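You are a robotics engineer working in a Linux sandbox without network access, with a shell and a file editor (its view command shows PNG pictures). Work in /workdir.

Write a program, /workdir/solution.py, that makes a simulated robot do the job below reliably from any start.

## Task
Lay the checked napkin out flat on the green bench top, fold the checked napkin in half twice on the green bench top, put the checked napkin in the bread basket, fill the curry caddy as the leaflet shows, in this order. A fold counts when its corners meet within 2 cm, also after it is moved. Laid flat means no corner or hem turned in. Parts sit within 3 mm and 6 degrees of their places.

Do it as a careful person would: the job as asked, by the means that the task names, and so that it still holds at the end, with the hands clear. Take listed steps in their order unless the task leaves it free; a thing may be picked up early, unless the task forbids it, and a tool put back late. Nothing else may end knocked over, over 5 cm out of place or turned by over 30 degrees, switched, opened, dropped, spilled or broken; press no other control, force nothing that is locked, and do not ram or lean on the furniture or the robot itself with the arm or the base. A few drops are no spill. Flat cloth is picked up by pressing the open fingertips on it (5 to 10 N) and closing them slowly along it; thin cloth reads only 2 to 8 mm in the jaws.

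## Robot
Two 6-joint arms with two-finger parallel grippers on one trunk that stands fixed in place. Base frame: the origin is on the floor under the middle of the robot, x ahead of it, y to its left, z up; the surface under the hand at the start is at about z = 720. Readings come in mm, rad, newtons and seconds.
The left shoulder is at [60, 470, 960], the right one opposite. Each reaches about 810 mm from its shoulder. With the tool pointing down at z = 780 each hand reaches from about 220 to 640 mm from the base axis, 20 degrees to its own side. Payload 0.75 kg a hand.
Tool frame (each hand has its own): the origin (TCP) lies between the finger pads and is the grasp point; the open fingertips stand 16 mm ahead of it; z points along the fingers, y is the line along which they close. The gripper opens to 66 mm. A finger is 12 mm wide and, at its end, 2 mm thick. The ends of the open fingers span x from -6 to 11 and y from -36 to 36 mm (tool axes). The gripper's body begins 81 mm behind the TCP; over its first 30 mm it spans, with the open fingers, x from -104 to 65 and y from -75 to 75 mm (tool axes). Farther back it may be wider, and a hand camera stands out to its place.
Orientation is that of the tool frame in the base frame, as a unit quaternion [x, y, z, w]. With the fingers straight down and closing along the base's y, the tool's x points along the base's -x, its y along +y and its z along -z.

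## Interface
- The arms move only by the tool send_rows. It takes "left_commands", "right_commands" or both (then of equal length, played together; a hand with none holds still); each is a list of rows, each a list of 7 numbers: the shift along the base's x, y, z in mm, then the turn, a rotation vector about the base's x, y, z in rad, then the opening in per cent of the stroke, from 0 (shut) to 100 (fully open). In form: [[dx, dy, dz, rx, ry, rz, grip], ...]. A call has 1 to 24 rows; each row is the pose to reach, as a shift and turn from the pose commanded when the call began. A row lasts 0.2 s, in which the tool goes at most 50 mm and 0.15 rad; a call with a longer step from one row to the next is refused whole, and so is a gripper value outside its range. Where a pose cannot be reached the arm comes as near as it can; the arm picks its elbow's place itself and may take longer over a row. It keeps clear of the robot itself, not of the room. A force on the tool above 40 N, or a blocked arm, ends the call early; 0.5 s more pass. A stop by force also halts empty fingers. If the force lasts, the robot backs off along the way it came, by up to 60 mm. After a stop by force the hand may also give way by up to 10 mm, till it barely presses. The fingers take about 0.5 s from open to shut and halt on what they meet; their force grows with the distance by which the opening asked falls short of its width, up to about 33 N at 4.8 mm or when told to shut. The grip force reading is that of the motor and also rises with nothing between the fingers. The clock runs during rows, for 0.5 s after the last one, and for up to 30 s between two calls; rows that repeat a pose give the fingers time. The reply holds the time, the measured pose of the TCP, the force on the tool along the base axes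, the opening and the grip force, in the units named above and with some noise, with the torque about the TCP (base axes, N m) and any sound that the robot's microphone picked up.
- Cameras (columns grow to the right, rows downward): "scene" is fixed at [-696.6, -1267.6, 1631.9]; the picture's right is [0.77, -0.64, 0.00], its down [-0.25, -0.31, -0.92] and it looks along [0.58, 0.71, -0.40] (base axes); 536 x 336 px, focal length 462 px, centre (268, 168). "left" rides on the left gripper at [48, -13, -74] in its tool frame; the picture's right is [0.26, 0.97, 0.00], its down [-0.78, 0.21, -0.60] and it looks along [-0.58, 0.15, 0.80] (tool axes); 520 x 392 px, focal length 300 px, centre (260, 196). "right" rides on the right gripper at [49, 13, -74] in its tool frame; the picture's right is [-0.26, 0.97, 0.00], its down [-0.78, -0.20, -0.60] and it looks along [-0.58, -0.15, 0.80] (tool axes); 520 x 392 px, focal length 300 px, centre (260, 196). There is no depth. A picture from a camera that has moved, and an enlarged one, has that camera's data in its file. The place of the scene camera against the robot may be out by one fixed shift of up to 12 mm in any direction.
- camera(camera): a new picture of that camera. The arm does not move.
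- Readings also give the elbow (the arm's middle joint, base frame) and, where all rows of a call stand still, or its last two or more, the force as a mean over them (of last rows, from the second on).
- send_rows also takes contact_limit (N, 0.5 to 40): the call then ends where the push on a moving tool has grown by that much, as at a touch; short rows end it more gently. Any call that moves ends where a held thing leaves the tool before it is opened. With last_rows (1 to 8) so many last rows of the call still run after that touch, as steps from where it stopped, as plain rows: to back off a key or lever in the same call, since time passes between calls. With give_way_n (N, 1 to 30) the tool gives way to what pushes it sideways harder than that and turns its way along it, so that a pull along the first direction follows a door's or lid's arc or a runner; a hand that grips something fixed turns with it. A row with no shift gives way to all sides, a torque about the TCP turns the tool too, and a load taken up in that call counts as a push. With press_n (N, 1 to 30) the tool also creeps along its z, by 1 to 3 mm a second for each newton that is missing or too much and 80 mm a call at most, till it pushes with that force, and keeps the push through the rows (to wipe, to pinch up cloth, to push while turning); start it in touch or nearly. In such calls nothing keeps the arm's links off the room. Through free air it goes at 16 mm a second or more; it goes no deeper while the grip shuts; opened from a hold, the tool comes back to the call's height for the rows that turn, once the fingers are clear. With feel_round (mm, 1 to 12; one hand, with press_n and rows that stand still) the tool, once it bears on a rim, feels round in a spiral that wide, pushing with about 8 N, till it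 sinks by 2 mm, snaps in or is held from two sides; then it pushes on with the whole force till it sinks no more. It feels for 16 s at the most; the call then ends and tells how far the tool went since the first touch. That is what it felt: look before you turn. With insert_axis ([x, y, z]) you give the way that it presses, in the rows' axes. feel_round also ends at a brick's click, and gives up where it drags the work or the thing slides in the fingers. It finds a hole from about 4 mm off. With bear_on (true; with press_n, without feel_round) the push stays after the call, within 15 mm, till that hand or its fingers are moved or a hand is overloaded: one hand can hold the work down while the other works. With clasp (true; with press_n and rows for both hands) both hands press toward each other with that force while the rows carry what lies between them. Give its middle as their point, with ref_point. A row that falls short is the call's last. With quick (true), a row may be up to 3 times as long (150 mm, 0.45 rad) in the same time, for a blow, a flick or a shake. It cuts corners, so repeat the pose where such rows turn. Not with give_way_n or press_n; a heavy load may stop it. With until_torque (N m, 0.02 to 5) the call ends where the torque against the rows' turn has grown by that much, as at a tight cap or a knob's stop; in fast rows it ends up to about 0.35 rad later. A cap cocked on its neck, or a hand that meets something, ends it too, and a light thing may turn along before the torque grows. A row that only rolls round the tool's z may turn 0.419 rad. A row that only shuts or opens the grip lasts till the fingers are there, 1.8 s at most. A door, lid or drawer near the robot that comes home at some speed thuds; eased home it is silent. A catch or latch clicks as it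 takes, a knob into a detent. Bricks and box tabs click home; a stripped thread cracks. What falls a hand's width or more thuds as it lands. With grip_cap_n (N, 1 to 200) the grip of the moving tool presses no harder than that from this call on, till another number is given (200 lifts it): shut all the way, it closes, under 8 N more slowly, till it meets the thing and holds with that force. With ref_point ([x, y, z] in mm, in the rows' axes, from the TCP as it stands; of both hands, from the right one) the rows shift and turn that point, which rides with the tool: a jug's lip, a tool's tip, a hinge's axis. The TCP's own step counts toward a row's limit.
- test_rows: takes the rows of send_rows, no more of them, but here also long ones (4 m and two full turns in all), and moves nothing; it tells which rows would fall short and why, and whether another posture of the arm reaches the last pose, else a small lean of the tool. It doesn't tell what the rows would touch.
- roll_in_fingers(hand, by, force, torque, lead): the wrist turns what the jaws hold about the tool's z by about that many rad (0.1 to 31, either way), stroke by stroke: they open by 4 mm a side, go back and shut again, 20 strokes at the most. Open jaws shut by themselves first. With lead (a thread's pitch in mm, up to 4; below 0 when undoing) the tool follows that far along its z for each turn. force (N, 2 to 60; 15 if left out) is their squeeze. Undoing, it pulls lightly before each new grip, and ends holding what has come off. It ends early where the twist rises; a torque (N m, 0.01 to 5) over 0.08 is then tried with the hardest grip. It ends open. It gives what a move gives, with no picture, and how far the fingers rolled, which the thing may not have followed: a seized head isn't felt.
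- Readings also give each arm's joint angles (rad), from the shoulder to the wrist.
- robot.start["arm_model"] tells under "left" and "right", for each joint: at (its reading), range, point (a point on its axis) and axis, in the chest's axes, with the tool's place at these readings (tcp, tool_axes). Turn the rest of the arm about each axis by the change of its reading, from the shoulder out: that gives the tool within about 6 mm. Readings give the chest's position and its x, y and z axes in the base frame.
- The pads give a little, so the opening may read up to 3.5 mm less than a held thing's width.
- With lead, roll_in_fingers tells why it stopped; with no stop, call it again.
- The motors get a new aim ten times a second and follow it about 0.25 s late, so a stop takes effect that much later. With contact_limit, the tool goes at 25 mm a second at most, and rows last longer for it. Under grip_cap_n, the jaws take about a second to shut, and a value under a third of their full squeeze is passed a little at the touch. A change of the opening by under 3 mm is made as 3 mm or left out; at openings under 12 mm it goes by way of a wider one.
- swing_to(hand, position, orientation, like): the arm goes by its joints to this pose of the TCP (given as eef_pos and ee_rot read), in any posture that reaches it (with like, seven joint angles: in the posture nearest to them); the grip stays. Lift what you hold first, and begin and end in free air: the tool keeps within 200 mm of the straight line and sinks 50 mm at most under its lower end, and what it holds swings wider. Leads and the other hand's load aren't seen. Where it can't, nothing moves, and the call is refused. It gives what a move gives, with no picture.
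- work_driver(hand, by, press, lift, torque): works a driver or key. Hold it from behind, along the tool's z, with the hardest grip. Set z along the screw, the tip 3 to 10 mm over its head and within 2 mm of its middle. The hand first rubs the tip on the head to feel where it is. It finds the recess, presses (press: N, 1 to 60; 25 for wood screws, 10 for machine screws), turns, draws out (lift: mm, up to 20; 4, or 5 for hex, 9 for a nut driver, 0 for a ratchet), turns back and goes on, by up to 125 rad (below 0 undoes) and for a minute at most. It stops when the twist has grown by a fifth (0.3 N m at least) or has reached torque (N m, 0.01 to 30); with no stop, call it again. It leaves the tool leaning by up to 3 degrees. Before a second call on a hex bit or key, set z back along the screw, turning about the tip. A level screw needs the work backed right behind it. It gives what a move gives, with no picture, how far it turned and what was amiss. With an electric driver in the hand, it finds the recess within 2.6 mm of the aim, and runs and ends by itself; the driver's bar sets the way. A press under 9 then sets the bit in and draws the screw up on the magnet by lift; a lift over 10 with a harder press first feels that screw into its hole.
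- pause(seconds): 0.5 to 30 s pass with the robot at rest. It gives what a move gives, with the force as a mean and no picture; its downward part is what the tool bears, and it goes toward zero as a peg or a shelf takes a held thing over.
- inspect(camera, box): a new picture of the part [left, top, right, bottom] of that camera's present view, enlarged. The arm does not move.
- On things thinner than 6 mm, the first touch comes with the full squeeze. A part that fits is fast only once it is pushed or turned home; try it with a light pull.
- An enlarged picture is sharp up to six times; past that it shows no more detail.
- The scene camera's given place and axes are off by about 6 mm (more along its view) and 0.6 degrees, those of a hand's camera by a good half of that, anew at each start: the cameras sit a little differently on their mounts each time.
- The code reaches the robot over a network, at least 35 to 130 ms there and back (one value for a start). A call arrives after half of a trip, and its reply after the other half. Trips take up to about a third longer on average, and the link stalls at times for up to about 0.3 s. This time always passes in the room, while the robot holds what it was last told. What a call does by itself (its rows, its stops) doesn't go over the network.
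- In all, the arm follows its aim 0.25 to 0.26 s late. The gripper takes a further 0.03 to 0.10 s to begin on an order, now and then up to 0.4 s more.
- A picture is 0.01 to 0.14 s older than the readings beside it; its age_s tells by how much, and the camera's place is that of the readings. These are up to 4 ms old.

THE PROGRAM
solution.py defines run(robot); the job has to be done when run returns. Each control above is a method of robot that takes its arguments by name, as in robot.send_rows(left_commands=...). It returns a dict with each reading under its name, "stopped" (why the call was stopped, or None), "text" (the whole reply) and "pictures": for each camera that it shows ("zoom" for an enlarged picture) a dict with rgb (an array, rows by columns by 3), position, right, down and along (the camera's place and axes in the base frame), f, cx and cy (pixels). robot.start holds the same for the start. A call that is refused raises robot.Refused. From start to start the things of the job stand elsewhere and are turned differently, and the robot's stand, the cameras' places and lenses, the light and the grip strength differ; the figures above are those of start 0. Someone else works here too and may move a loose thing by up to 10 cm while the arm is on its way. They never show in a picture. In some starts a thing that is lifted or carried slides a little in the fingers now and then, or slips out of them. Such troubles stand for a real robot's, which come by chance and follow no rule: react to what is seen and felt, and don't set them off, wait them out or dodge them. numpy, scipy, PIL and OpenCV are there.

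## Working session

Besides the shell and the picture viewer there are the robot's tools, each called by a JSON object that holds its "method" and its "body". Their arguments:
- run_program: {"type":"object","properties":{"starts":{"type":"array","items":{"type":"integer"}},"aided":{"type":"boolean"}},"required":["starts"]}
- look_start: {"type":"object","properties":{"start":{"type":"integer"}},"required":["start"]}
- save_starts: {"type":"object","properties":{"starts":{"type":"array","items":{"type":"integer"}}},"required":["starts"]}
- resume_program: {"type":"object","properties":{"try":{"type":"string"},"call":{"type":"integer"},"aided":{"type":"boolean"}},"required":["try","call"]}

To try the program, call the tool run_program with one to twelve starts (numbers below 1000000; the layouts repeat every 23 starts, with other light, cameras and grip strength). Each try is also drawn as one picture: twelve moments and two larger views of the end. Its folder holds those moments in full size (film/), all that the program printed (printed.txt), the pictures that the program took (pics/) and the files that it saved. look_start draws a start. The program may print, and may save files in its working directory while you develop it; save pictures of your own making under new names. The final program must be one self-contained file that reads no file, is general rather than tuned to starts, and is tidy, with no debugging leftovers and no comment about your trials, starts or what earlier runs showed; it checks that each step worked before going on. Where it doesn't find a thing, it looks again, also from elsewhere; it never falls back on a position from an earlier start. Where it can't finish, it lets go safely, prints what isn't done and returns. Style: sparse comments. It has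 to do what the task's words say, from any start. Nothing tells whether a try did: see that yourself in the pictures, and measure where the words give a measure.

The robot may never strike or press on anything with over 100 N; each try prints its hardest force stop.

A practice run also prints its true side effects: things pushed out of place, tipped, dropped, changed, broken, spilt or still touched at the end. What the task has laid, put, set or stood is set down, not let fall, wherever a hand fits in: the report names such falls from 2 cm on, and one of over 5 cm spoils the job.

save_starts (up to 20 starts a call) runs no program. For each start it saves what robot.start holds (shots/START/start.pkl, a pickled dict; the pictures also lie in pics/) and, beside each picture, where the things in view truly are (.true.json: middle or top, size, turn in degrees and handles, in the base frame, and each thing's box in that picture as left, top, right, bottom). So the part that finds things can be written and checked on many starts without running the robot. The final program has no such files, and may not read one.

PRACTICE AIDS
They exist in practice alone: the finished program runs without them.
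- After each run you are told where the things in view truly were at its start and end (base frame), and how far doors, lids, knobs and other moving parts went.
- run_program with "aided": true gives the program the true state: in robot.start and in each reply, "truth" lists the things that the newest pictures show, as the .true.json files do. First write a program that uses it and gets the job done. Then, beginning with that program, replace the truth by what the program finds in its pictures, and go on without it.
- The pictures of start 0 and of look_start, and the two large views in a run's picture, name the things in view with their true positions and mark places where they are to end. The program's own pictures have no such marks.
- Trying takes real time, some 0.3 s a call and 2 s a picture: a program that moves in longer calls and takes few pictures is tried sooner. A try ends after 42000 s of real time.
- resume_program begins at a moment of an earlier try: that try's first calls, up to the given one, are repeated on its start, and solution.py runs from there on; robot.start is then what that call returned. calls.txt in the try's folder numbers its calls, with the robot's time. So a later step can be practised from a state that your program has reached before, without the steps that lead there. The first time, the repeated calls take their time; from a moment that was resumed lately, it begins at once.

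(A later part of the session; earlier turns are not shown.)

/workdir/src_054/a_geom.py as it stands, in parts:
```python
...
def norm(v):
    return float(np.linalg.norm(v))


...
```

```bash
cd /workdir; cat src/h_napkin.py
```

```text
# ---------------------------------------------------------------- holding the napkin

WIDE, NARROW = 288.0, 110.0
LEANS = sorted(np.arange(-0.3, 0.56, 0.05), key=abs)
# a row each: how far the press is taken back, the rise and the opening
PINCHING = ((0, 0, 49), (0, 0, 38), (0, 0, 27), (0.6, 0, 27), (1, 4, 27), (1, 6, 27))
SCOOP_TILT = -0.72
# a row each: how far the lower finger is past the edge, its height and the opening
SCOOPING = ((6, 1.5, 46), (1, 1.5, 40), (-4, 1.5, 33), (-9, 1.5, 26), (-13, 1.5, 20), (-16, 1.5, 14), (-16, 1.5, 14),
            (-18, 5, 0), (-18, 5, 0))
# a row each: how far the hands are short of their goal, their height and their tilt
SPREAD_FLING = ((55, 337, 0), (123, 304, -0.2), (242, 289, -0.4), (242, 349, -0.4), (181, 284, -0.3), (198, 150, -0.1),
                (75, 114, 0.25), (65, 62, 0.4))
SPREAD_LANDING = ((28, 34, 0.6), (40, 12, 0.54), (0, 6, 0))
FOLD_FLING = ((31, 189, -0.15), (158, 173, -0.3), (151, 186, -0.3), (139, 58, -0.25), (71, 88, -0.25), (60, 56, -0.25))
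FOLD_LANDING = ((45, 44, -0.3), (20, 26, -0.35), (0, 12, -0.4))
CROSS_FLING = tuple((short, height, -0.85) for short, height, _ in FOLD_FLING)
CROSS_LANDING = ((45, 44, -0.7), (20, 26, -0.7), (0, 12, -0.55))
# the most that the jaws read when empty, and with a clean ridge of one layer, of two, and of two at their fold
EMPTY, ONE_LAYER, TWO_LAYERS, FOLDED_LAYERS = 0.7, 2.15, 3.0, 5.2


class Slipped(Exception):
    """The cloth is not in the jaws of the hold given."""


def other_hand(h):
    return HANDS[1 - HANDS.index(h)]


def handy(h, tip, r, spare=0.0):
    """Whether a pose is in reach without turning the wrist over, with the hand's body off the bench."""
    return (can_reach(h, tip, r, spare) and abs(joints_at(h, tip, r)[3]) < 1.6
            and hand_balls(h, tip, r)[:9, 2].min() > BENCH + 42)


class Hold:
    """One hand or both, set to pinch at their spots (xy, facing) and from then on moved as one.

    The jaws close along `facing`. Tilt swings the tips that way, lean swings them toward the other hand,
    and a hand that is `turned` has its camera on the inner side."""

    def __init__(self, rig, spots, turned=()):
        self.rig, self.spots, self.turned = rig, spots, turned
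        self.hands = list(spots)
        self.floor = {h: 0.0 for h in spots}
        self.leans = self.leans_for(spots)
        first, last = spots[self.hands[0]], spots[self.hands[-1]]
        self.middle, self.facing, self.gap = between(first[0], last[0]) if len(spots) == 2 else (*first, 0.0)

    def pose(self, h, xy, facing, height, lean, tilt=0.0):
        inward = SIDE[h] * math.pi / 2
        r = rz(facing) @ ry(-tilt) @ tool(inward + math.pi * (h in self.turned), lean, inward)
        return above(xy, height + self.floor[h] + 7 * abs(math.sin(lean))), r

    def leans_for(self, *places):
        """The least leans at which the hands reach their spots at all these places and stay clear of each other."""
        def fits(h, lean):
            return all(handy(h, *self.pose(h, *spots[h], z, lean), 0.05) for spots in places for z in (0, 70))

        leans = {h: next((a for a in LEANS if fits(h, a)), None) for h in self.hands}
        if None in leans.values():
            return None
        while len(leans) == 2 and hands_apart(*[self.pose(h, *places[0][h], 0, leans[h]) for h in HANDS]) < 20:
            free = [h for h in HANDS if leans[h] < 0.53 - 0.1 * (h in self.turned) and fits(h, leans[h] + 0.05)]
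            if not free:
                return None
            leans[min(free, key=leans.get)] += 0.05
        return leans

    def poses(self, middle, height, facing=0.0, tilt=0.0):
        """The hands' poses at a stop, tilted or leant otherwise where they would not reach it."""
        changes = sorted(itertools.product(np.arange(-0.9, 0.81, 0.05), np.arange(0, 0.6, 0.1)),
                         key=lambda c: abs(c[0] - tilt) + 2 * c[1])
        spots, out = side_by_side(middle, facing, self.gap), {}
        for h, lean in self.leans.items():
            poses = (self.pose(h, *spots[h], height, lean + more, a) for a, more in [(tilt, 0)] + changes)
            out[h] = next((p for p in poses if handy(h, *p, 0.03)), self.pose(h, *spots[h], height, lean))
        return out

    def holding(self):
        return [h for h in self.hands if self.rig.opening(h) > EMPTY]

    def check(self):
        if self.holding() != self.hands:
            raise Slipped(self)

    def carry(self, *stops, **options):
        """Goes through stops of (middle, height, facing, tilt)."""
        poses = [self.poses(*stop) for stop in stops]
        self.middle, _, self.facing = (*stops[-1], 0.0)[:3]
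        self.rig.move({h: [p[h] for p in poses] for h in self.hands}, **options)
        self.check()

    def span(self):
        return norm(self.rig.pose("left")[0] - self.rig.pose("right")[0])

    def stretch(self, stop, most):
        """Draws the hands apart till the cloth between them is taut."""
        self.gap += 8
        self.carry(stop)
        if self.span() > self.gap - 6 and self.gap < most:
            self.gap = most
            self.carry(stop, step=5, contact_limit=5)
        self.gap = self.span()

    def over(self, h, height, opening, apart=0.0):
        xy, facing = self.spots[h]
        return (*self.pose(h, xy + unit(xy - self.middle) * apart, facing, height, self.leans[h]), opening)

    def approach(self, opening, cloth=None):
        """Brings the fingertips over their spots; on a smooth cloth they aim by its checks."""
        rig = self.rig
        if not self.leans:
            raise Failed("the napkin is out of reach")
        ready = {h: self.over(h, 110, opening, 45) for h in self.hands}
        ready = {h: pose if can_reach(h, *pose[:2]) else self.over(h, 90, opening) for h, pose in ready.items()}
        ready.update({h: HOME[h] for h in HANDS if h not in ready})
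        if not rig.swing(ready):
            rig.home()
            rig.swing(ready)
        rig.move({h: [self.over(h, z, opening) for z in (60, 35)] for h in self.hands})
        if cloth:
            self.spots = {h: (xy + cloth.weave_shift(rig.look(h), xy, facing), facing) for h, (xy, facing) in self.spots.items()}
            rig.move({h: [self.over(h, 26, opening)] for h in self.hands})

    def touch_down(self, hands, force, opening):
        self.rig.move({h: [self.over(h, z, opening) for z in (17, 8, 4)] for h in hands})
        self.rig.press(hands, force)
        for h in hands:
            self.floor[h] = np.clip(self.rig.pose(h)[0][2] - self.over(h, 2, opening)[0][2], -7, 7)

    def level(self, hands):
        """Rocks the pressed hands till both fingertips of each bear."""
        axes = {h: vec(*perp(heading(self.spots[h][1])), 0) for h in hands}
        for _ in range(7):
            moments = {h: self.rig.moment(h) @ axes[h] for h in hands}
            steps = {h: np.r_[0, 0, 0, math.copysign(0.0042, m) * axes[h]] for h, m in moments.items() if abs(m) > 0.19}
            if not steps:
                break
            self.rig.nudge(steps)

    def shut_at(self, heights):
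        rig = self.rig
        for _ in range(4):
            off = {h: z - rig.pose(h)[0][2] for h, z in heights.items()}
            steps = {h: vec(0, 0, up, 0, 0, 0) for h, up in off.items() if abs(up) > 1}
            if not steps:
                break
            rig.nudge(steps)
        rig.set_grip({h: 0 for h in heights}, 2)

    def gather(self, rise):
        """Draws up a ridge between the pressed fingertips and shuts on it off the bench, so that no more cloth is crushed in."""
        heights = {h: self.rig.pose(h)[0][2] + rise for h in self.hands}
        self.rig.ease(self.hands, PINCHING, grip_cap_n=200)
        self.shut_at(heights)

    def pinch(self, cloth=None, thickest=STROKE):
        """Pinches the cloth. A hand that misses takes hold again lower down, one that gets too much, higher up."""
        rig = self.rig
        self.approach(PINCH, cloth)
        self.touch_down(self.hands, 12, PINCH)
        self.level(self.hands)
        self.gather(7)
        for _ in range(2):
            heights = {h: rig.pose(h)[0][2] + math.copysign(3.5, rig.opening(h) - EMPTY)
                       for h in self.hands if not EMPTY < rig.opening(h) < thickest}
            if heights:
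                rig.set_grip({h: PINCHING[-1][2] for h in heights})
                self.shut_at(heights)

    def pinch_double(self, cloth):
        """Pinches two layers. The left hand, at their fold, begins, so that the ridge starts in both."""
        self.approach(PINCH, cloth)
        self.touch_down(["left"], 14, PINCH)
        self.level(["left"])
        self.rig.set_grip({"left": PINCH - 10}, 2)
        self.touch_down(["right"], 14, PINCH - 5)
        self.level(["right"])
        self.gather(5)

    def lift(self):
        self.check()
        self.rig.lift(self.hands, 25)

    def scoop(self):
        """Takes a folded edge from beyond it: one finger slides under the fold as the other comes down on it."""
        (h, (edge, facing)), = self.spots.items()
        self.leans = {h: 0.0}

        def at(past, height, opening):
            xy = edge + heading(facing) * (past - opening / 2 * math.cos(SCOOP_TILT))
            return (*self.pose(h, xy, facing, height - opening / 2 * math.sin(SCOOP_TILT), self.leans[h], SCOOP_TILT), opening)

        self.rig.swing({h: at(40, 100, 46), "left": HOME["left"]})
        self.rig.move({h: [at(25, 35, 46), at(16, 12, 46), at(12, 3, 46)]}, step=25)
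        self.rig.move({h: [at(*row) for row in SCOOPING]}, grip_cap_n=200)
        self.check()

    def fling(self, end, facing, way, path, landing):
        """Swings the hanging cloth out and comes down while it trails, so that its free end cannot fold under."""
        stops = [(end - way * heading(facing) * d, z, facing, way * tilt) for d, z, tilt in path + landing]
        self.carry(stops[0], step=24)
        self.rig.robot.pause(seconds=1.5)
        poses = [self.poses(*stop) for stop in stops[1:len(path)]]
        self.rig.follow({h: [(*p[h], 0) for p in poses] for h in self.hands}, quick=True)
        self.check()
        self.carry(*stops[len(path):], step=19)

    def iron(self, way):
        """Lays the pinched ridge out again: the finger behind stays where it is and the other draws the cloth."""
        steps = ((7, 14), (14.5, 26), (22, 38), (30, 50), (36, 56), (42, 56))
        self.rig.press(self.hands, 10)
        self.rig.send({h: [[*(way * d * heading(self.facing)), 0, 0, 0, 0, w * 100 / STROKE] for d, w in steps] for h in self.hands})
        self.rig.lift(self.hands, 100)

    def wipe(self, h, shift):
        """Holds the cloth down with the other hand and strokes it lightly with this one."""
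        self.approach(0)
        self.touch_down([other_hand(h)], 15, 0)
        self.touch_down([h], 3, 0)
        self.rig.send({h: [[*(shift * t), 0, 0, 0, 0, 0] for t in np.linspace(0.1, 1, 10)]}, press_n=2, **DOWN)
        self.rig.lift(self.hands, 100)

    def topple(self):
        """Opens the jaws a little and tips the ridge over ahead as they leave."""
        self.rig.set_grip({h: 22 for h in self.hands})
        away = self.poses(self.middle + 12 * heading(self.facing), 36, self.facing, -0.3), self.poses(self.middle, 105, self.facing)
        self.rig.move({h: [p[h] for p in away] for h in self.hands}, step=22)

    def slide(self, middle, facing, stretch=0.0):
        """Presses two fingertips or two shut hands on the cloth and draws it to a new place."""
        stops = [side_by_side(self.middle + (middle - self.middle) * t, self.facing + (facing - self.facing) * t,
                              self.gap + stretch * t) for t in np.linspace(0.1, 1, 10)]
        self.leans = self.leans_for(self.spots, stops[-1])
        opening = 0 if self.gap else PINCH
        self.approach(opening)
        self.touch_down(self.hands, 9, opening)
        self.rig.send({h: [[*(s[h][0] - self.spots[h][0]), 0, 0, 0, s[h][1] - self.facing, opening * 100 / STROKE] for s in stops]
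                       for h in self.hands})
        self.rig.lift(self.hands, 100)


# ---------------------------------------------------------------- the napkin's part of the job

PATIENCE = 2400.0
# a stop each: how far the hand is past the basket's middle, its height and its tilt
STOWING = ((-165, 72, -0.65), (-100, 84, -0.65), (-40, 76, -0.6), (25, 58, -0.5), (86, 40, -0.25), (70, 16, -0.2))


class Napkin:
    def __init__(self, rig, bench, parts, basket):
        self.rig, self.bench, self.parts, self.basket = rig, bench, parts, basket
        self.work = bench.work
        self.chance = np.random.default_rng(0)
        self.steps_done = 0
        self.laid_toward, self.widest, self.stalled = 0, 0.0, 0
        self.smoothed = False
        self.fold_facing = QUARTER_PLACE[2]

    def look(self):
        """Sees the napkin from above, from more than one place if a finger hides part of it."""
        rig, bench = self.rig, self.bench
        rig.rise(HANDS, 100)
        rig.part()
        views, cloth = [], None
        for shift in ((0, 0), (0, 200), (0, -150), (-120, 0)):
            aim = self.work + shift if cloth is None or not cloth.found else cloth.middle + 0.6 * (cloth.hidden - cloth.middle)
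            aim = np.clip(aim, self.work - (120, 200), self.work + (120, 220))
            goals = {"left": viewpoint("left", aim, 560, (1.6, 1.3), 0.85), "right": HOME["right"]}
            if not rig.swing(goals):
                rig.swing(goals, quick=False)
            whole = rig.look("left")
            bench.note(whole)
            views += [rig.look("left", [70, 65, 410, 321]), whole]
            cloth = Cloth(views, bench)
            if cloth.found and cloth.hidden is None:
                break
        if not cloth.found:
            raise Failed("the napkin was not found")
        bench.cloth = cloth
        return cloth

    def drop(self):
        """Lowers whatever cloth the hands still hold and lets it go."""
        rig = self.rig
        holding = [h for h in HANDS if rig.grip[h] < 10 and rig.opening(h) > EMPTY]
        if holding:
            rig.move({h: [(above(p, 12 if box_distance(p[:2], self.bench.basket, BASKET / 2) > 30 else 42), r)]
                      for h in holding for p, r in [rig.pose(h)]}, step=30)
        rig.set_grip({h: max(rig.grip[h], 45) for h in HANDS})

    def has_room(self, hold):
        """Whether the hands reach their spots and stay off the walls, the leaflet and the basket's rim."""
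        bench = self.bench
        return bool(hold.leans) and all(
            bench.headroom(h, *hold.pose(h, xy, facing, 0, hold.leans[h])) > 8
            and abs(box_distance(xy + np.outer((-36, 0, 36), heading(facing)), bench.basket, BASKET_WALL)).min() > 18
            for h, (xy, facing) in hold.spots.items())

    def one_hand(self, spots, facings):
        """A hold for one hand at the first of these spots where there is room."""
        for xy, facing in zip(spots[:60], facings):
            for h in sorted(HANDS, key=lambda h: norm(shoulder(h)[:2] - xy)):
                hold = Hold(self.rig, {h: (xy, wrap(facing, math.pi))})
                if self.has_room(hold):
                    return hold
        return None

    def middle_hold(self, cloth, toward):
        deep = np.minimum(cloth.depth, 50)[cloth.mask] - 0.1 * np.linalg.norm(cloth.points - toward, axis=1)
        hold = self.one_hand(cloth.points[np.argsort(-deep)[::25]], itertools.cycle((0, 0.7, -0.7)))
        if not hold:
            raise Failed("the napkin is out of reach")
        return hold

    # ------------------------------------------------------------ making room

    def in_the_way(self, cloth):
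        parts = self.bench.parts
        return [k for k in LOOSE if k in parts and (self.bench.to_work(parts[k]) < 65 or cloth.distance(parts[k]) < 45)]

    def pull(self, cloth, goal):
        """Draws the napkin along the bench by its middle."""
        hold = self.middle_hold(cloth, goal)
        hold.pinch()
        hold.lift()
        hold.carry((hold.middle + goal - cloth.middle, 35, hold.facing), step=25)
        self.drop()

    def make_room(self, cloth):
        """Clears the work place of pots and lids, first drawing the napkin off any that it touches or hides."""
        parts = self.bench.parts
        for turn in range(5):
            missing = [k for k in LOOSE if k not in parts]
            touching = [parts[k] for k in LOOSE if k in parts and cloth.distance(parts[k]) < 33]
            if (missing or touching) and turn < 2:
                away = unit(cloth.middle - np.mean(touching, 0)) if touching else vec(0.4, -0.9)
                self.pull(cloth, np.clip(cloth.middle + 90 * away, self.work - 60, self.work + 60))
            elif self.in_the_way(cloth):
                self.rig.home(["right"])
                for key in self.in_the_way(cloth):
                    self.parts.move_aside(key)
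            else:
                break
            cloth = self.look()
        return cloth

    # ------------------------------------------------------------ laying it flat

    def hem_hold(self, cloth, whim, widest):
        """A hold to lift the napkin by, far apart on one hem with little cloth outside it, and that hem's side."""
        edge, inward, flat, hem = cloth.holds()
        spot = edge + HEM_INSET * inward
        i, j = [k.ravel() for k in np.indices((len(edge),) * 2)]
        line = spot[i] - spot[j]
        gap = np.linalg.norm(line, axis=1)
        keep = (gap > 115) & (gap < widest) & (line[:, 1] > -0.4 * gap)
        i, j, gap, ahead = i[keep], j[keep], gap[keep], line[keep, ::-1] * vec(1, -1) / gap[keep, None]
        square = [(inward[k] * ahead).sum(1) for k in (i, j)]
        keep = (square[0] * square[1] > 0) & (np.minimum(abs(square[0]), abs(square[1])) > 0.45)
        i, j, gap, ahead, out = i[keep], j[keep], gap[keep], ahead[keep], -np.sign(square[0][keep])
        points = cloth.points[::1 + len(cloth.points) // 250]
        outside = ((points @ ahead.T - (spot[i] * ahead).sum(1)) * out > HEM_INSET + 6).mean(0)
        worth = (0.3 + hem + 0.2 * flat) * np.exp(whim * np.cos(np.arctan2(*inward.T) + self.chance.uniform(0, 7)))
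        score = gap ** 1.5 * np.sqrt(worth[i] * worth[j] * abs(square[0] * square[1])[keep]) * (1 - 3 * outside)
        # the edge that hung lowest is the likeliest to be a true hem
        score *= 1 - 0.7 * (ahead[:, 0] * out * self.laid_toward > 0.7)
        failed = set()
        for k in np.argsort(-score):
            spots = {h: (spot[n], angle(-inward[n] * out[k])) for h, n in zip(HANDS, (i[k], j[k]))}
            tried = [("left", i[k], out[k]), ("right", j[k], out[k]), (i[k] // 3, j[k] // 3)]
            if score[k] < 0 or len(failed) > 400:
                break
            if failed.intersection(tried):
                continue
            alone = [t for t in tried[:2] if not self.has_room(Hold(self.rig, {t[0]: spots[t[0]]}))]
            hold = None if alone else Hold(self.rig, spots)
            if hold and self.has_room(hold):
                return hold, out[k]
            failed.update(alone or tried[2:])
        return None

    def end_hold(self, cloth):
        """A hold for one hand at a part of the napkin that stands out, and that part's side."""
        edge, inward, _, hem = cloth.holds()
        order = np.argsort(-np.linalg.norm(edge - cloth.middle, axis=1) - 40 * hem - self.chance.uniform(0, 40, len(edge)))
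        hold = self.one_hand((edge + HEM_INSET * inward)[order], np.arctan2(*inward[order].T[::-1]))
        hold = hold or self.middle_hold(cloth, self.work)
        return hold, math.copysign(1, (hold.middle - cloth.middle) @ heading(hold.facing))

    def laying_place(self, hold, way):
        """Where the hands end when they draw the napkin ahead (way 1) or toward the robot, and where it first hangs."""
        x = max(self.work[0] + 96, 500) if way > 0 else self.work[0] - 90
        y = self.work[1] if len(hold.hands) == 2 else -80 * SIDE[hold.hands[0]]
        return vec(x, y), vec(np.clip(x, 330, 420), y)

    def hang(self, hold, way):
        place = self.laying_place(hold, way)[1]
        hold.carry(*[(hold.middle + (place - hold.middle) * t, z, hold.facing * (1 - t))
                     for t, z in ((0.12, 85), (0.35, 150), (0.7, 240), (0.9, 300), (1, 335))], step=36)
        if len(hold.hands) == 2:
            hold.stretch((place, 335), 330)

    def lay(self, hold, way):
        end, place = self.laying_place(hold, way)
        hold.leans = hold.leans_for(side_by_side(end + vec(42, 0) if way > 0 else place, 0.0, hold.gap)) or hold.leans
        hold.fling(end, 0.0, way, SPREAD_FLING, SPREAD_LANDING)
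        hold.iron(way)
        self.laid_toward = way

    def unfold(self, cloth):
        """Spreads the napkin once more; the longer that has not helped, the more the hold is varied."""
        self.stalled = 0 if cloth.area > self.widest + 0.05 else self.stalled + 1
        self.widest = max(self.widest, cloth.area)
        doubled = self.widest < 0.65
        if cloth.area < self.widest - 0.25:
            self.widest, self.stalled = cloth.area, 0
        widest = self.chance.uniform(140, 220) if doubled and self.stalled == 2 else 330
        plan = None if doubled and self.stalled > 3 else self.hem_hold(cloth, min(0.15 * self.stalled, 0.5), widest)
        if not plan:
            plan, self.widest = self.end_hold(cloth), 0.0
        hold, way = plan
        hold.pinch(cloth if cloth.area > 0.85 else None, ONE_LAYER + 0.1 if doubled else STROKE)
        hold.lift()
        self.hang(hold, way)
        # a corner that smoothing does not bring out is turned under, so the napkin is turned over
        self.lay(hold, -way if self.smoothed and cloth.area > 0.94 and cloth.bite() > CORNER_GAP else way)
        self.smoothed = False

    def smooth_corner(self, cloth):
        """Strokes out the corner that is most turned in, if the rest lies well, and tells whether it did."""
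        corners = cloth.corners()
        gaps = cloth.distance(corners)
        k, flap = gaps.argmax(), math.sqrt(2) * gaps.max()
        if self.smoothed or cloth.area < 0.94 or cloth.lengths()[1] < NAPKIN - 10 or not 14 < flap < 75:
            return False
        self.smoothed = True
        inward, along = sorted([unit(corners[k - n] - corners[k]) for n in (1, 3)], key=lambda u: abs(u[1]))
        h = "left" if along[1] < 0 else "right"
        ends = {h: corners[k] + (flap + 26) * along + (0.7 * flap + 4) * inward,
                other_hand(h): corners[k] + 290 * along + (0.7 * flap + 30) * inward}
        facing = between(ends["left"], ends["right"])[1]
        hold = Hold(self.rig, {g: (ends[g], facing) for g in HANDS})
        shift = unit(ends[h] - ends[other_hand(h)]) * (flap + 40)
        hold.leans = hold.leans_for(hold.spots, {**hold.spots, h: (ends[h] + shift, facing)})
        if not self.has_room(hold):
            return False
        hold.wipe(h, shift)
        return True

    def save(self, hold):
        """After a slip, lays out what still hangs from one hand rather than letting it sink in a heap."""
        rig = self.rig
        for h in hold.holding():
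            tip = rig.pose(h)[0]
            if tip[2] > BENCH + 140 and not hold.turned:
                rig.part()
                rig.swing({other_hand(h): HOME[other_hand(h)]}, quick=False)
                hold.hands, hold.leans = [h], {h: hold.leans[h]}
                hold.middle, hold.gap = rig.pose(h)[0][:2], 0.0
                with contextlib.suppress(Slipped):
                    hold.carry((hold.middle, 335, hold.facing))
                    self.lay(hold, -1)
        self.drop()

    # ------------------------------------------------------------ folding and stowing

    def take_midline(self, hold, is_clean):
        """Lifts the pinched line, or lays the ridge out again if it is not clean."""
        if is_clean:
            hold.lift()
        else:
            self.rig.move({h: [hold.over(h, 4, 0)] for h in HANDS})
            hold.iron(0)
        return is_clean

    def first_fold(self, cloth):
        """Lifts the middle line, so that the halves hang together, and lays them down with their fold ahead."""
        hold = Hold(self.rig, cloth.midline(wrap(cloth.turn(), math.pi / 2), WIDE))
        start, facing = hold.middle, hold.facing
        hold.pinch(cloth)
        if not self.take_midline(hold, all(EMPTY < self.rig.opening(h) < TWO_LAYERS for h in HANDS)):
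            return
        hold.carry((start, 110, facing), (start, 190, facing), step=30)
        hold.stretch((start, 190, facing), WIDE + 12)
        hold.fling(vec(500, self.work[1]), 0.0, 1, FOLD_FLING, FOLD_LANDING)
        hold.topple()

    def second_fold(self, cloth):
        """Folds it across in the same way, toward the basket, after sliding it to where both hands can work."""
        across = wrap(cloth.turn() + math.pi / 2, math.pi)
        hold = Hold(self.rig, cloth.midline(across - math.pi / 2, NARROW), ["left"])
        start, facing = hold.middle, hold.facing
        flat = Hold(self.rig, side_by_side(start, across, 230))
        if not hold.leans or max(hold.leans.values()) > 0.42:
            flat.slide(HALF_PLACE[:2], HALF_PLACE[2], 6)
            return
        hold.pinch_double(cloth)
        fold, hems = map(self.rig.opening, ("left", "right"))
        if not self.take_midline(hold, ONE_LAYER < fold < FOLDED_LAYERS and ONE_LAYER < hems < TWO_LAYERS):
            flat.slide(HALF_PLACE[:2], HALF_PLACE[2], 15)
            return
        end, turn = QUARTER_PLACE[:2], QUARTER_PLACE[2]
        self.fold_facing = turn
        hold.carry((start, 110, facing), (start, 180, facing), step=24)
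        hold.carry(*[(start + (end - start) * t, 190, facing + (turn - facing) * t) for t in (0.25, 0.5, 0.75)], step=24, turn=0.09)
        hold.fling(end, turn, 1, CROSS_FLING, CROSS_LANDING)
        hold.topple()

    def slide_folded(self, start, goal, turn):
        Hold(self.rig, {"left": (start, -turn / 2)}).slide(goal, turn / 2)

    def stow(self, cloth):
        """Slides the folded napkin square before the basket, takes it by its second fold and draws it over the rim."""
        self.basket.stand(cloth, self.bench.right_end + 185, -265)
        centre, turn = self.bench.basket[:2], wrap(self.bench.basket[2], math.pi / 2) - math.pi / 2
        self.fold_facing += wrap(cloth.turn() - self.fold_facing, math.pi / 2)
        start, facing, ahead = cloth.corners().mean(0), self.fold_facing, heading(turn)
        before = centre - ahead * max(345, 50 - centre[1])
        if abs(turn - facing) > 0.15 or norm(start - before) > 22:
            self.slide_folded(start, before, turn - facing)
            self.fold_facing = turn
            return False
        hold = Hold(self.rig, {"right": (start + cloth.reach(start, heading(facing)) * heading(facing), facing)})
        hold.scoop()
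        hold.carry((hold.middle + 15 * ahead, 30, turn, -0.6), *[(centre + d * ahead, z, turn, tilt) for d, z, tilt in STOWING], step=16)
        hold.topple()
        return True

    def is_stowed(self):
        """Whether the napkin lies folded in the basket; if it has stayed on the rim, it is first slid in."""
        for slides_left in (2, 1, 0):
            basket = self.basket.find()
            cloth = Cloth([self.rig.look("right")], self.bench, height=9.0)
            if not cloth.found:
                break
            if cloth.is_folded(NAPKIN / 2, 22) and box_distance(cloth.outline, basket, BASKET / 2).max() < 0:
                return True
            short = basket[:2] - cloth.middle
            if not (slides_left and 10 < norm(short) < 80):
                break
            start = cloth.middle + 0.3 * short
            Hold(self.rig, {"right": (start, 0.0)}).slide(start + 1.2 * short, 0.0)
        return False

    def next_step(self):
        """Looks how the napkin lies and goes on from there; a spoilt fold is laid out flat again."""
        cloth = self.look()
        if not self.steps_done and (not self.laid_toward or self.in_the_way(cloth)):
            self.basket.make_room(cloth)
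            cloth = self.make_room(cloth)
        if cloth.is_flat():
            self.steps_done, self.widest, self.smoothed = 1, 0.0, False
            self.first_fold(cloth)
        elif self.steps_done and cloth.is_folded(NAPKIN):
            self.steps_done = 2
            self.second_fold(cloth)
        elif self.steps_done > 1 and cloth.is_folded(NAPKIN / 2):
            self.steps_done = 3
            self.steps_done += self.stow(cloth) and self.is_stowed()
        else:
            self.steps_done = 0
            if not self.smooth_corner(cloth):
                self.unfold(cloth)

    def put_away(self):
        troubles = 0
        while self.steps_done < 4:
            if self.rig.time() > PATIENCE + 100 * self.steps_done:
                raise Failed("the napkin would not lie as it should")
            try:
                self.next_step()
            except Slipped as slip:
                self.save(*slip.args)
            except (Failed, self.rig.robot.Refused):
                troubles += 1
                if troubles > 7:
                    raise
                self.rig.let_go()
                self.steps_done = 0
        self.bench.cloth = None
```

```bash
cd /workdir; python3 - <<'E'
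import numpy as np, itertools
C={101:[[340,-272,732],[341,-283,729],[349,-272,730],[350,-269,729]],102:[[344,-262,725],[348,-262,725],[337,-265,727],[347,-258,727]],
106:[[341,-232,732],[357,-241,732],[343,-235,734],[344,-233,734]],109:[[326,-289,725],[325,-276,725],[325,-268,725],[355,-267,725]],
111:[[340,-240,725],[351,-238,725],[344,-257,725],[337,-255,726]],112:[[364,-248,727],[365,-247,725],[354,-248,725],[367,-244,727]],
114:[[339,-287,725],[338,-285,725],[328,-273,726],[329,-271,726]]}
B={101:(418,-332),102:(428,-323),106:(427,-284),109:(424,-314),111:(439,-310),112:(439,-312),114:(430,-320)}
cad={101:(486,378,-90,[(487,450),(487,378),(486,305)]),102:(507,327,-92,[(510,399),(508,326),(505,255)]),106:(505,417,-44,[(454,467),(506,418),(558,367)]),
109:(501,391,104,[(518,320),(501,390),(484,460)]),111:(562,337,-142,[(619,380),(562,337),(505,293)]),112:(543,438,50,[(497,383),(542,439),(589,494)]),114:(613,336,63,[(581,272),(613,335),(645,400)])}
for s,c in C.items():
    c=np.array(c,float); x,y,a,p=cad[s]; u=np.array([np.cos(np.radians(a)),np.sin(np.radians(a))])
    print(s,'corners apart %.1f'%max(np.linalg.norm(a-b) for a,b in itertools.combinations(c,2)),'corner from basket middle',abs(c[:,:2]-B[s]).max(0),
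      'pots off',[round(float(np.linalg.norm(np.array(q)-(np.array([x,y])+k*72*u))),1) for q,k in zip(p,(-1,0,1))])
E
cat src/e_cloth.py; cat tools/seq.py | head -50; ls runs/055_start107/pics | sed -n '1,60p' | tr '\n' ' '
```

```text
101 corners apart 16.6 corner from basket middle [78. 63.] pots off [1.0, 1.0, 1.0]
102 corners apart 12.2 corner from basket middle [91. 65.] pots off [0.5, 1.4, 0.5]
106 corners apart 18.4 corner from basket middle [86. 52.] pots off [0.8, 1.4, 1.2]
109 corners apart 36.4 corner from basket middle [99. 47.] pots off [1.2, 1.0, 1.0]
111 corners apart 22.0 corner from basket middle [102.  72.] pots off [1.4, 0.0, 0.4]
112 corners apart 13.7 corner from basket middle [85. 68.] pots off [0.3, 1.4, 0.9]
114 corners apart 18.9 corner from basket middle [102.  49.] pots off [0.7, 1.0, 0.7]


# ---------------------------------------------------------------- seeing the napkin

FINE = 2.0
GRID = np.dstack(np.meshgrid(np.arange(120, 740, FINE), np.arange(-540, 440, FINE), indexing="ij"))
CHECK = 35.0
PINCH = 60.0
HEM_INSET = 41.0
CORNER_GAP = 15.0


def on_grid(field, xy, outside=0.0):
    return sample(field, (np.asarray(xy)[..., ::-1] - GRID[0, 0, ::-1]) / FINE, outside)


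def stripes(local, dye):
    """Strength and phase of the stripes along each axis, as complex numbers."""
    phase = local * 2 * math.pi / CHECK
    fit = np.linalg.lstsq(np.c_[np.cos(phase), np.sin(phase), np.ones(len(phase))], dye, rcond=None)[0]
    return fit[:2] + 1j * fit[2:4]


def side_by_side(middle, facing, gap):
    return {h: (middle - SIDE[h] * perp(heading(facing)) * gap / 2, facing) for h in HANDS}


def between(left, right):
    """The middle, facing and gap of a pair of points."""
    return (left + right) / 2, angle(-perp(left - right)), norm(left - right)


class Cloth:
    """The napkin's outline and weave as seen from above; earlier views count first."""

    def __init__(self, views, bench, height=2.0):
        cover, self.dye = np.zeros((2, *GRID.shape[:2]), np.float32)
        self.unseen = np.ones(GRID.shape[:2], bool)
        for v in views:
            uv = v.pixels(GRID, height)
            new = self.unseen & (sample(v.free, uv) > 0.99)
            cover[new] = sample(v.mask("napkin"), uv)[new]
            self.dye[new] = 1 - np.exp(-sample(v.a, uv)[new])
            self.unseen &= ~new
        mask = (cover > 0.5) & (on_map(bench.to_leaflet, GRID) > 6) & (bench.to_caddy(GRID) > 4)
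        mask &= GRID[..., 0] > bench.front - 8
        for key in set(LOOSE) & set(bench.parts):
            for xy in (bench.parts[key], views[0].onto(views[0].pixels(bench.parts[key], ROUND[key[0]][1]), height)):
                mask &= np.linalg.norm(GRID - xy, axis=2) > 27
        mask = cv2.morphologyEx(mask.astype(np.uint8), cv2.MORPH_CLOSE, disc(3))
        self.mask = ndimage.binary_fill_holes(largest(opened(mask, 3), self.dye > 0.55))
        self.points = GRID[self.mask]
        self.area = len(self.points) * FINE ** 2 / NAPKIN ** 2
        self.found = self.area > 0.06
        if not self.found:
            return
        self.middle = self.points.mean(0)
        self.depth = FINE * (ndimage.distance_transform_edt(self.mask) - ndimage.distance_transform_edt(~self.mask))
        line = max(cv2.findContours(self.mask.astype(np.uint8), cv2.RETR_EXTERNAL, cv2.CHAIN_APPROX_NONE)[0], key=len)
        self.outline = GRID[line[:, 0, 1], line[:, 0, 0]]
        hidden = on_grid(cv2.dilate((self.unseen & (GRID[..., 0] > bench.front + 8)).astype(np.uint8), disc(5)), self.outline) > 0
        self.hidden = self.outline[hidden].mean(0) if hidden.sum() > 3 else None

    def distance(self, xy):
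        return -on_grid(self.depth, xy, -999.0)

    def hem_likeness(self, edge, inward):
        """How much the weave inside each edge point looks like flat cloth that ends in a hem there."""
        deep, along = [g.ravel() for g in np.meshgrid(np.arange(3, 72, 3.0), np.arange(-18, 19, 3.0))]
        across = inward[:, ::-1] * vec(-1, 1)
        xy = edge[:, None] + deep[:, None] * inward[:, None] + along[:, None] * across[:, None]
        dye = on_grid(self.dye, xy)
        dye -= dye.mean(1, keepdims=True)
        rows, columns = [dye @ np.exp(2j * math.pi * u / CHECK) / len(u) for u in (deep, along)]
        flat = np.clip(4 * abs(rows) * abs(columns) / (dye.var(1) + 1e-6) / 0.8, 0, 1)
        # a hem runs along the middle of a stripe
        return flat, flat * np.cos(np.angle(rows)) ** 4

    def holds(self):
        """Places to pinch just inside the outline: edge point, inward direction, flatness and hem likeness."""
        line = ndimage.gaussian_filter1d(self.outline, 1.0, axis=0, mode="wrap")
        along = np.roll(line, -7, 0) - np.roll(line, 7, 0)
        inward = along[:, ::-1] * vec(-1, 1) / (np.linalg.norm(along, axis=1, keepdims=True) + 1e-9)
        inward *= np.sign((self.distance(line - 5 * inward) - self.distance(line + 5 * inward)).sum())
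        edge, inward = (line - inward * FINE / 2)[::2], inward[::2]
        tips = [edge + inward * (HEM_INSET + k * PINCH / 2) for k in (-1, 0, 1)]
        fits = (self.distance(tips[0]) < -7) & (self.distance(tips[1]) < -14) & (self.distance(tips[2]) < -12)
        edge, inward = edge[fits], inward[fits]
        return (edge, inward, *self.hem_likeness(edge, inward))

    def patch(self, xy, facing):
        """Points of the cloth round xy, along and across `facing` and on the bench."""
        local = np.dstack(np.meshgrid(*[np.arange(-44, 45, 2.0)] * 2)).reshape(-1, 2)
        points = xy + local @ rz(facing)[:2, :2].T
        keep = self.distance(points) < -8
        return local[keep], points[keep]

    def weave_shift(self, view, xy, facing):
        """How far the checks round xy lie, in a close picture, from where they were seen from above."""
        local, points = self.patch(xy, facing)
        uv = view.pixels(points, 2)
        keep = sample(view.free, uv) > 0.99
        if keep.sum() < 250:
            return np.zeros(2)
        near, far = [stripes(local[keep], dye[keep]) for dye in (1 - np.exp(-sample(view.a, uv)), on_grid(self.dye, points))]
        return rz(facing)[:2, :2] @ np.angle(near / far) * CHECK / (2 * math.pi)

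    def midline(self, facing, gap):
        """Spots that far apart on the line that halves the napkin across `facing`; it runs along a stripe's edge."""
        corners = self.corners()
        corners = corners[np.argsort(corners @ perp(heading(facing)))]
        middle, facing, _ = between(corners[2:].mean(0), corners[:2].mean(0))
        spots = side_by_side(middle, facing, gap)
        waves = {h: stripes(local, on_grid(self.dye, points))[0] for h in HANDS for local, points in [self.patch(*spots[h])]}
        edge = 1j * math.copysign(1, sum(waves.values()).imag)
        return {h: (xy + heading(facing) * np.angle(waves[h] / edge) * CHECK / (2 * math.pi), facing) for h, (xy, _) in spots.items()}

    def box(self):
        """Corners of the smallest rectangle round the napkin."""
        (x, y), (a, b), turn = cv2.minAreaRect(self.outline.astype(np.float32))
        return cv2.boxPoints(((x, y), (a + FINE, b + FINE), turn)).astype(float)

    def sides(self):
        box = self.box()
        return sorted([box[1] - box[0], box[2] - box[1]], key=norm)

    def turn(self):
        return angle(self.sides()[1])

    def reach(self, start, ahead):
        """How far the cloth goes on from a point on it."""
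        steps = np.arange(0, 250.0)
        return float(np.argmax(self.distance(start + np.outer(steps, ahead)) > 0))

    def corner(self, near, inward):
        """Where the edges meet that run from near there along the rows of `inward`, and how far off the cloth stays."""
        local = (self.outline - near) @ inward.T
        local = local[(local < 80).all(1)]
        if not len(local):
            return None
        xy = near + (local.min(0) - FINE / 2) @ inward
        return xy, float(self.distance(xy))

    def corners(self):
        box = self.box()
        found = [self.corner(box[i], np.array([unit(box[i - k] - box[i]) for k in (1, 3)])) for i in range(4)]
        return np.array([c[0] if c else xy for c, xy in zip(found, box)])

    def lengths(self):
        corners = self.corners()
        return np.sort(np.linalg.norm(corners - np.roll(corners, 1, 0), axis=1))

    def bite(self):
        """How deep the worst gap in a corner or an edge is."""
        corners = self.corners()
        return float(self.distance(np.linspace(corners, np.roll(corners, 1, 0), 40)).max())

    def is_flat(self):
        return self.area > 0.97 and self.lengths()[0] > NAPKIN - 6 and self.bite() < CORNER_GAP

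    def is_folded(self, length, gap=17):
        """Whether the layers lie on each other as a rectangle that long and half a napkin wide."""
        wide, long = map(norm, self.sides())
        return bool(NAPKIN / 2 - 12 < wide < NAPKIN / 2 + (12 if length > 300 else 17) and length - 12 < long < length + 21
                    and (self.distance(self.box()) < 24).all() and self.bite() < gap)
import re,glob,sys,numpy as np
for d in sorted(glob.glob('runs/%s_start*'%sys.argv[1])):
    L=open(d+'/log.txt').read().split('\n'); out=[]
    for i,l in enumerate(L):
        m=re.match(r' *look #\d+-(\d+) t=(\d+).*Cloth\(([\d.]+)\)',l)
        if m:
            a=float(m[3])
            if a>0.94 and L[i+1].startswith('NAP'):
                C=np.array(eval(re.search(r'(\[\[.*\]\])',L[i+1])[1]),float); b=re.search(r'bite ([\d.]+)',L[i+2])[1]
                s=[np.linalg.norm(C[k]-C[k-1])+np.linalg.norm(C[k]-C[k-3])+np.linalg.norm(C[k]-C[k-2]) for k in range(4)]; k=int(np.argmin(s))
                out.append('%.2f[b%s c%d %d z%d]'%(a,b[:2],k,s[k]-1127,C[k,2]))
            else: out.append('%.2f'%a)
        elif re.match(r' *lay #',l): out.append('L'+('+' if '_ 1.00' in l else '-'))
        elif re.match(r' *smooth_corner.*True',l): out.append('SM')
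        elif re.match(r' *save #',l): out.append('SLIP')
        elif l.startswith('MID'): out.append('<%s>'%' '.join(l.split()[3:5]))
        elif l.startswith('QUAD fling'): out.append('D'+re.search(r'D (\d+)',l)[1])
        elif re.match(r' *(first_fold|second_fold|stow|is_stowed) #',l): out.append(l.split()[0][:4].upper()+'@'+re.search(r't=(\d+)',l)[1]+('!' if l.endswith('True') else ''))
        elif re.match(r"Failed|STOWED|DONE|END",l): out.append(l[:30])
        elif re.match(r'XSTOWED|DONE|END|\w*(Error|Failed)',l): out.append(l[:60])
    print(d[9:],' '.join(out))
000_left.json 000_left.png 000_right.json 000_right.png 000_scene.json 000_scene.png 001_left.json 001_left.png 002_right.json 002_right.png 004_left.json 004_left.png 005_right.json 005_right.png 007_left.json 007_left.png 008_right.json 008_right.png 011_left.json 011_left.png 012_right.json 012_right.png 014_left.json 014_left.png 015_right.json 015_right.png 017_left.json 017_left.png 018_right.json 018_right.png 021_left.json 021_left.png 022_right.json 022_right.png 025_left.json 025_left.png 026_zoom.json 026_zoom.png 028_right.json 028_right.png 077_left.json 077_left.png 078_zoom.json 078_zoom.png 1011_left.json 1011_left.png 1012_zoom.json 1012_zoom.png 1014_left.json 1014_left.png 1015_zoom.json 1015_zoom.png 1020_left.json 1020_left.png 1021_right.json 1021_right.png 1047_left.json 1047_left.png 1048_zoom.json 1048_zoom.png 
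```

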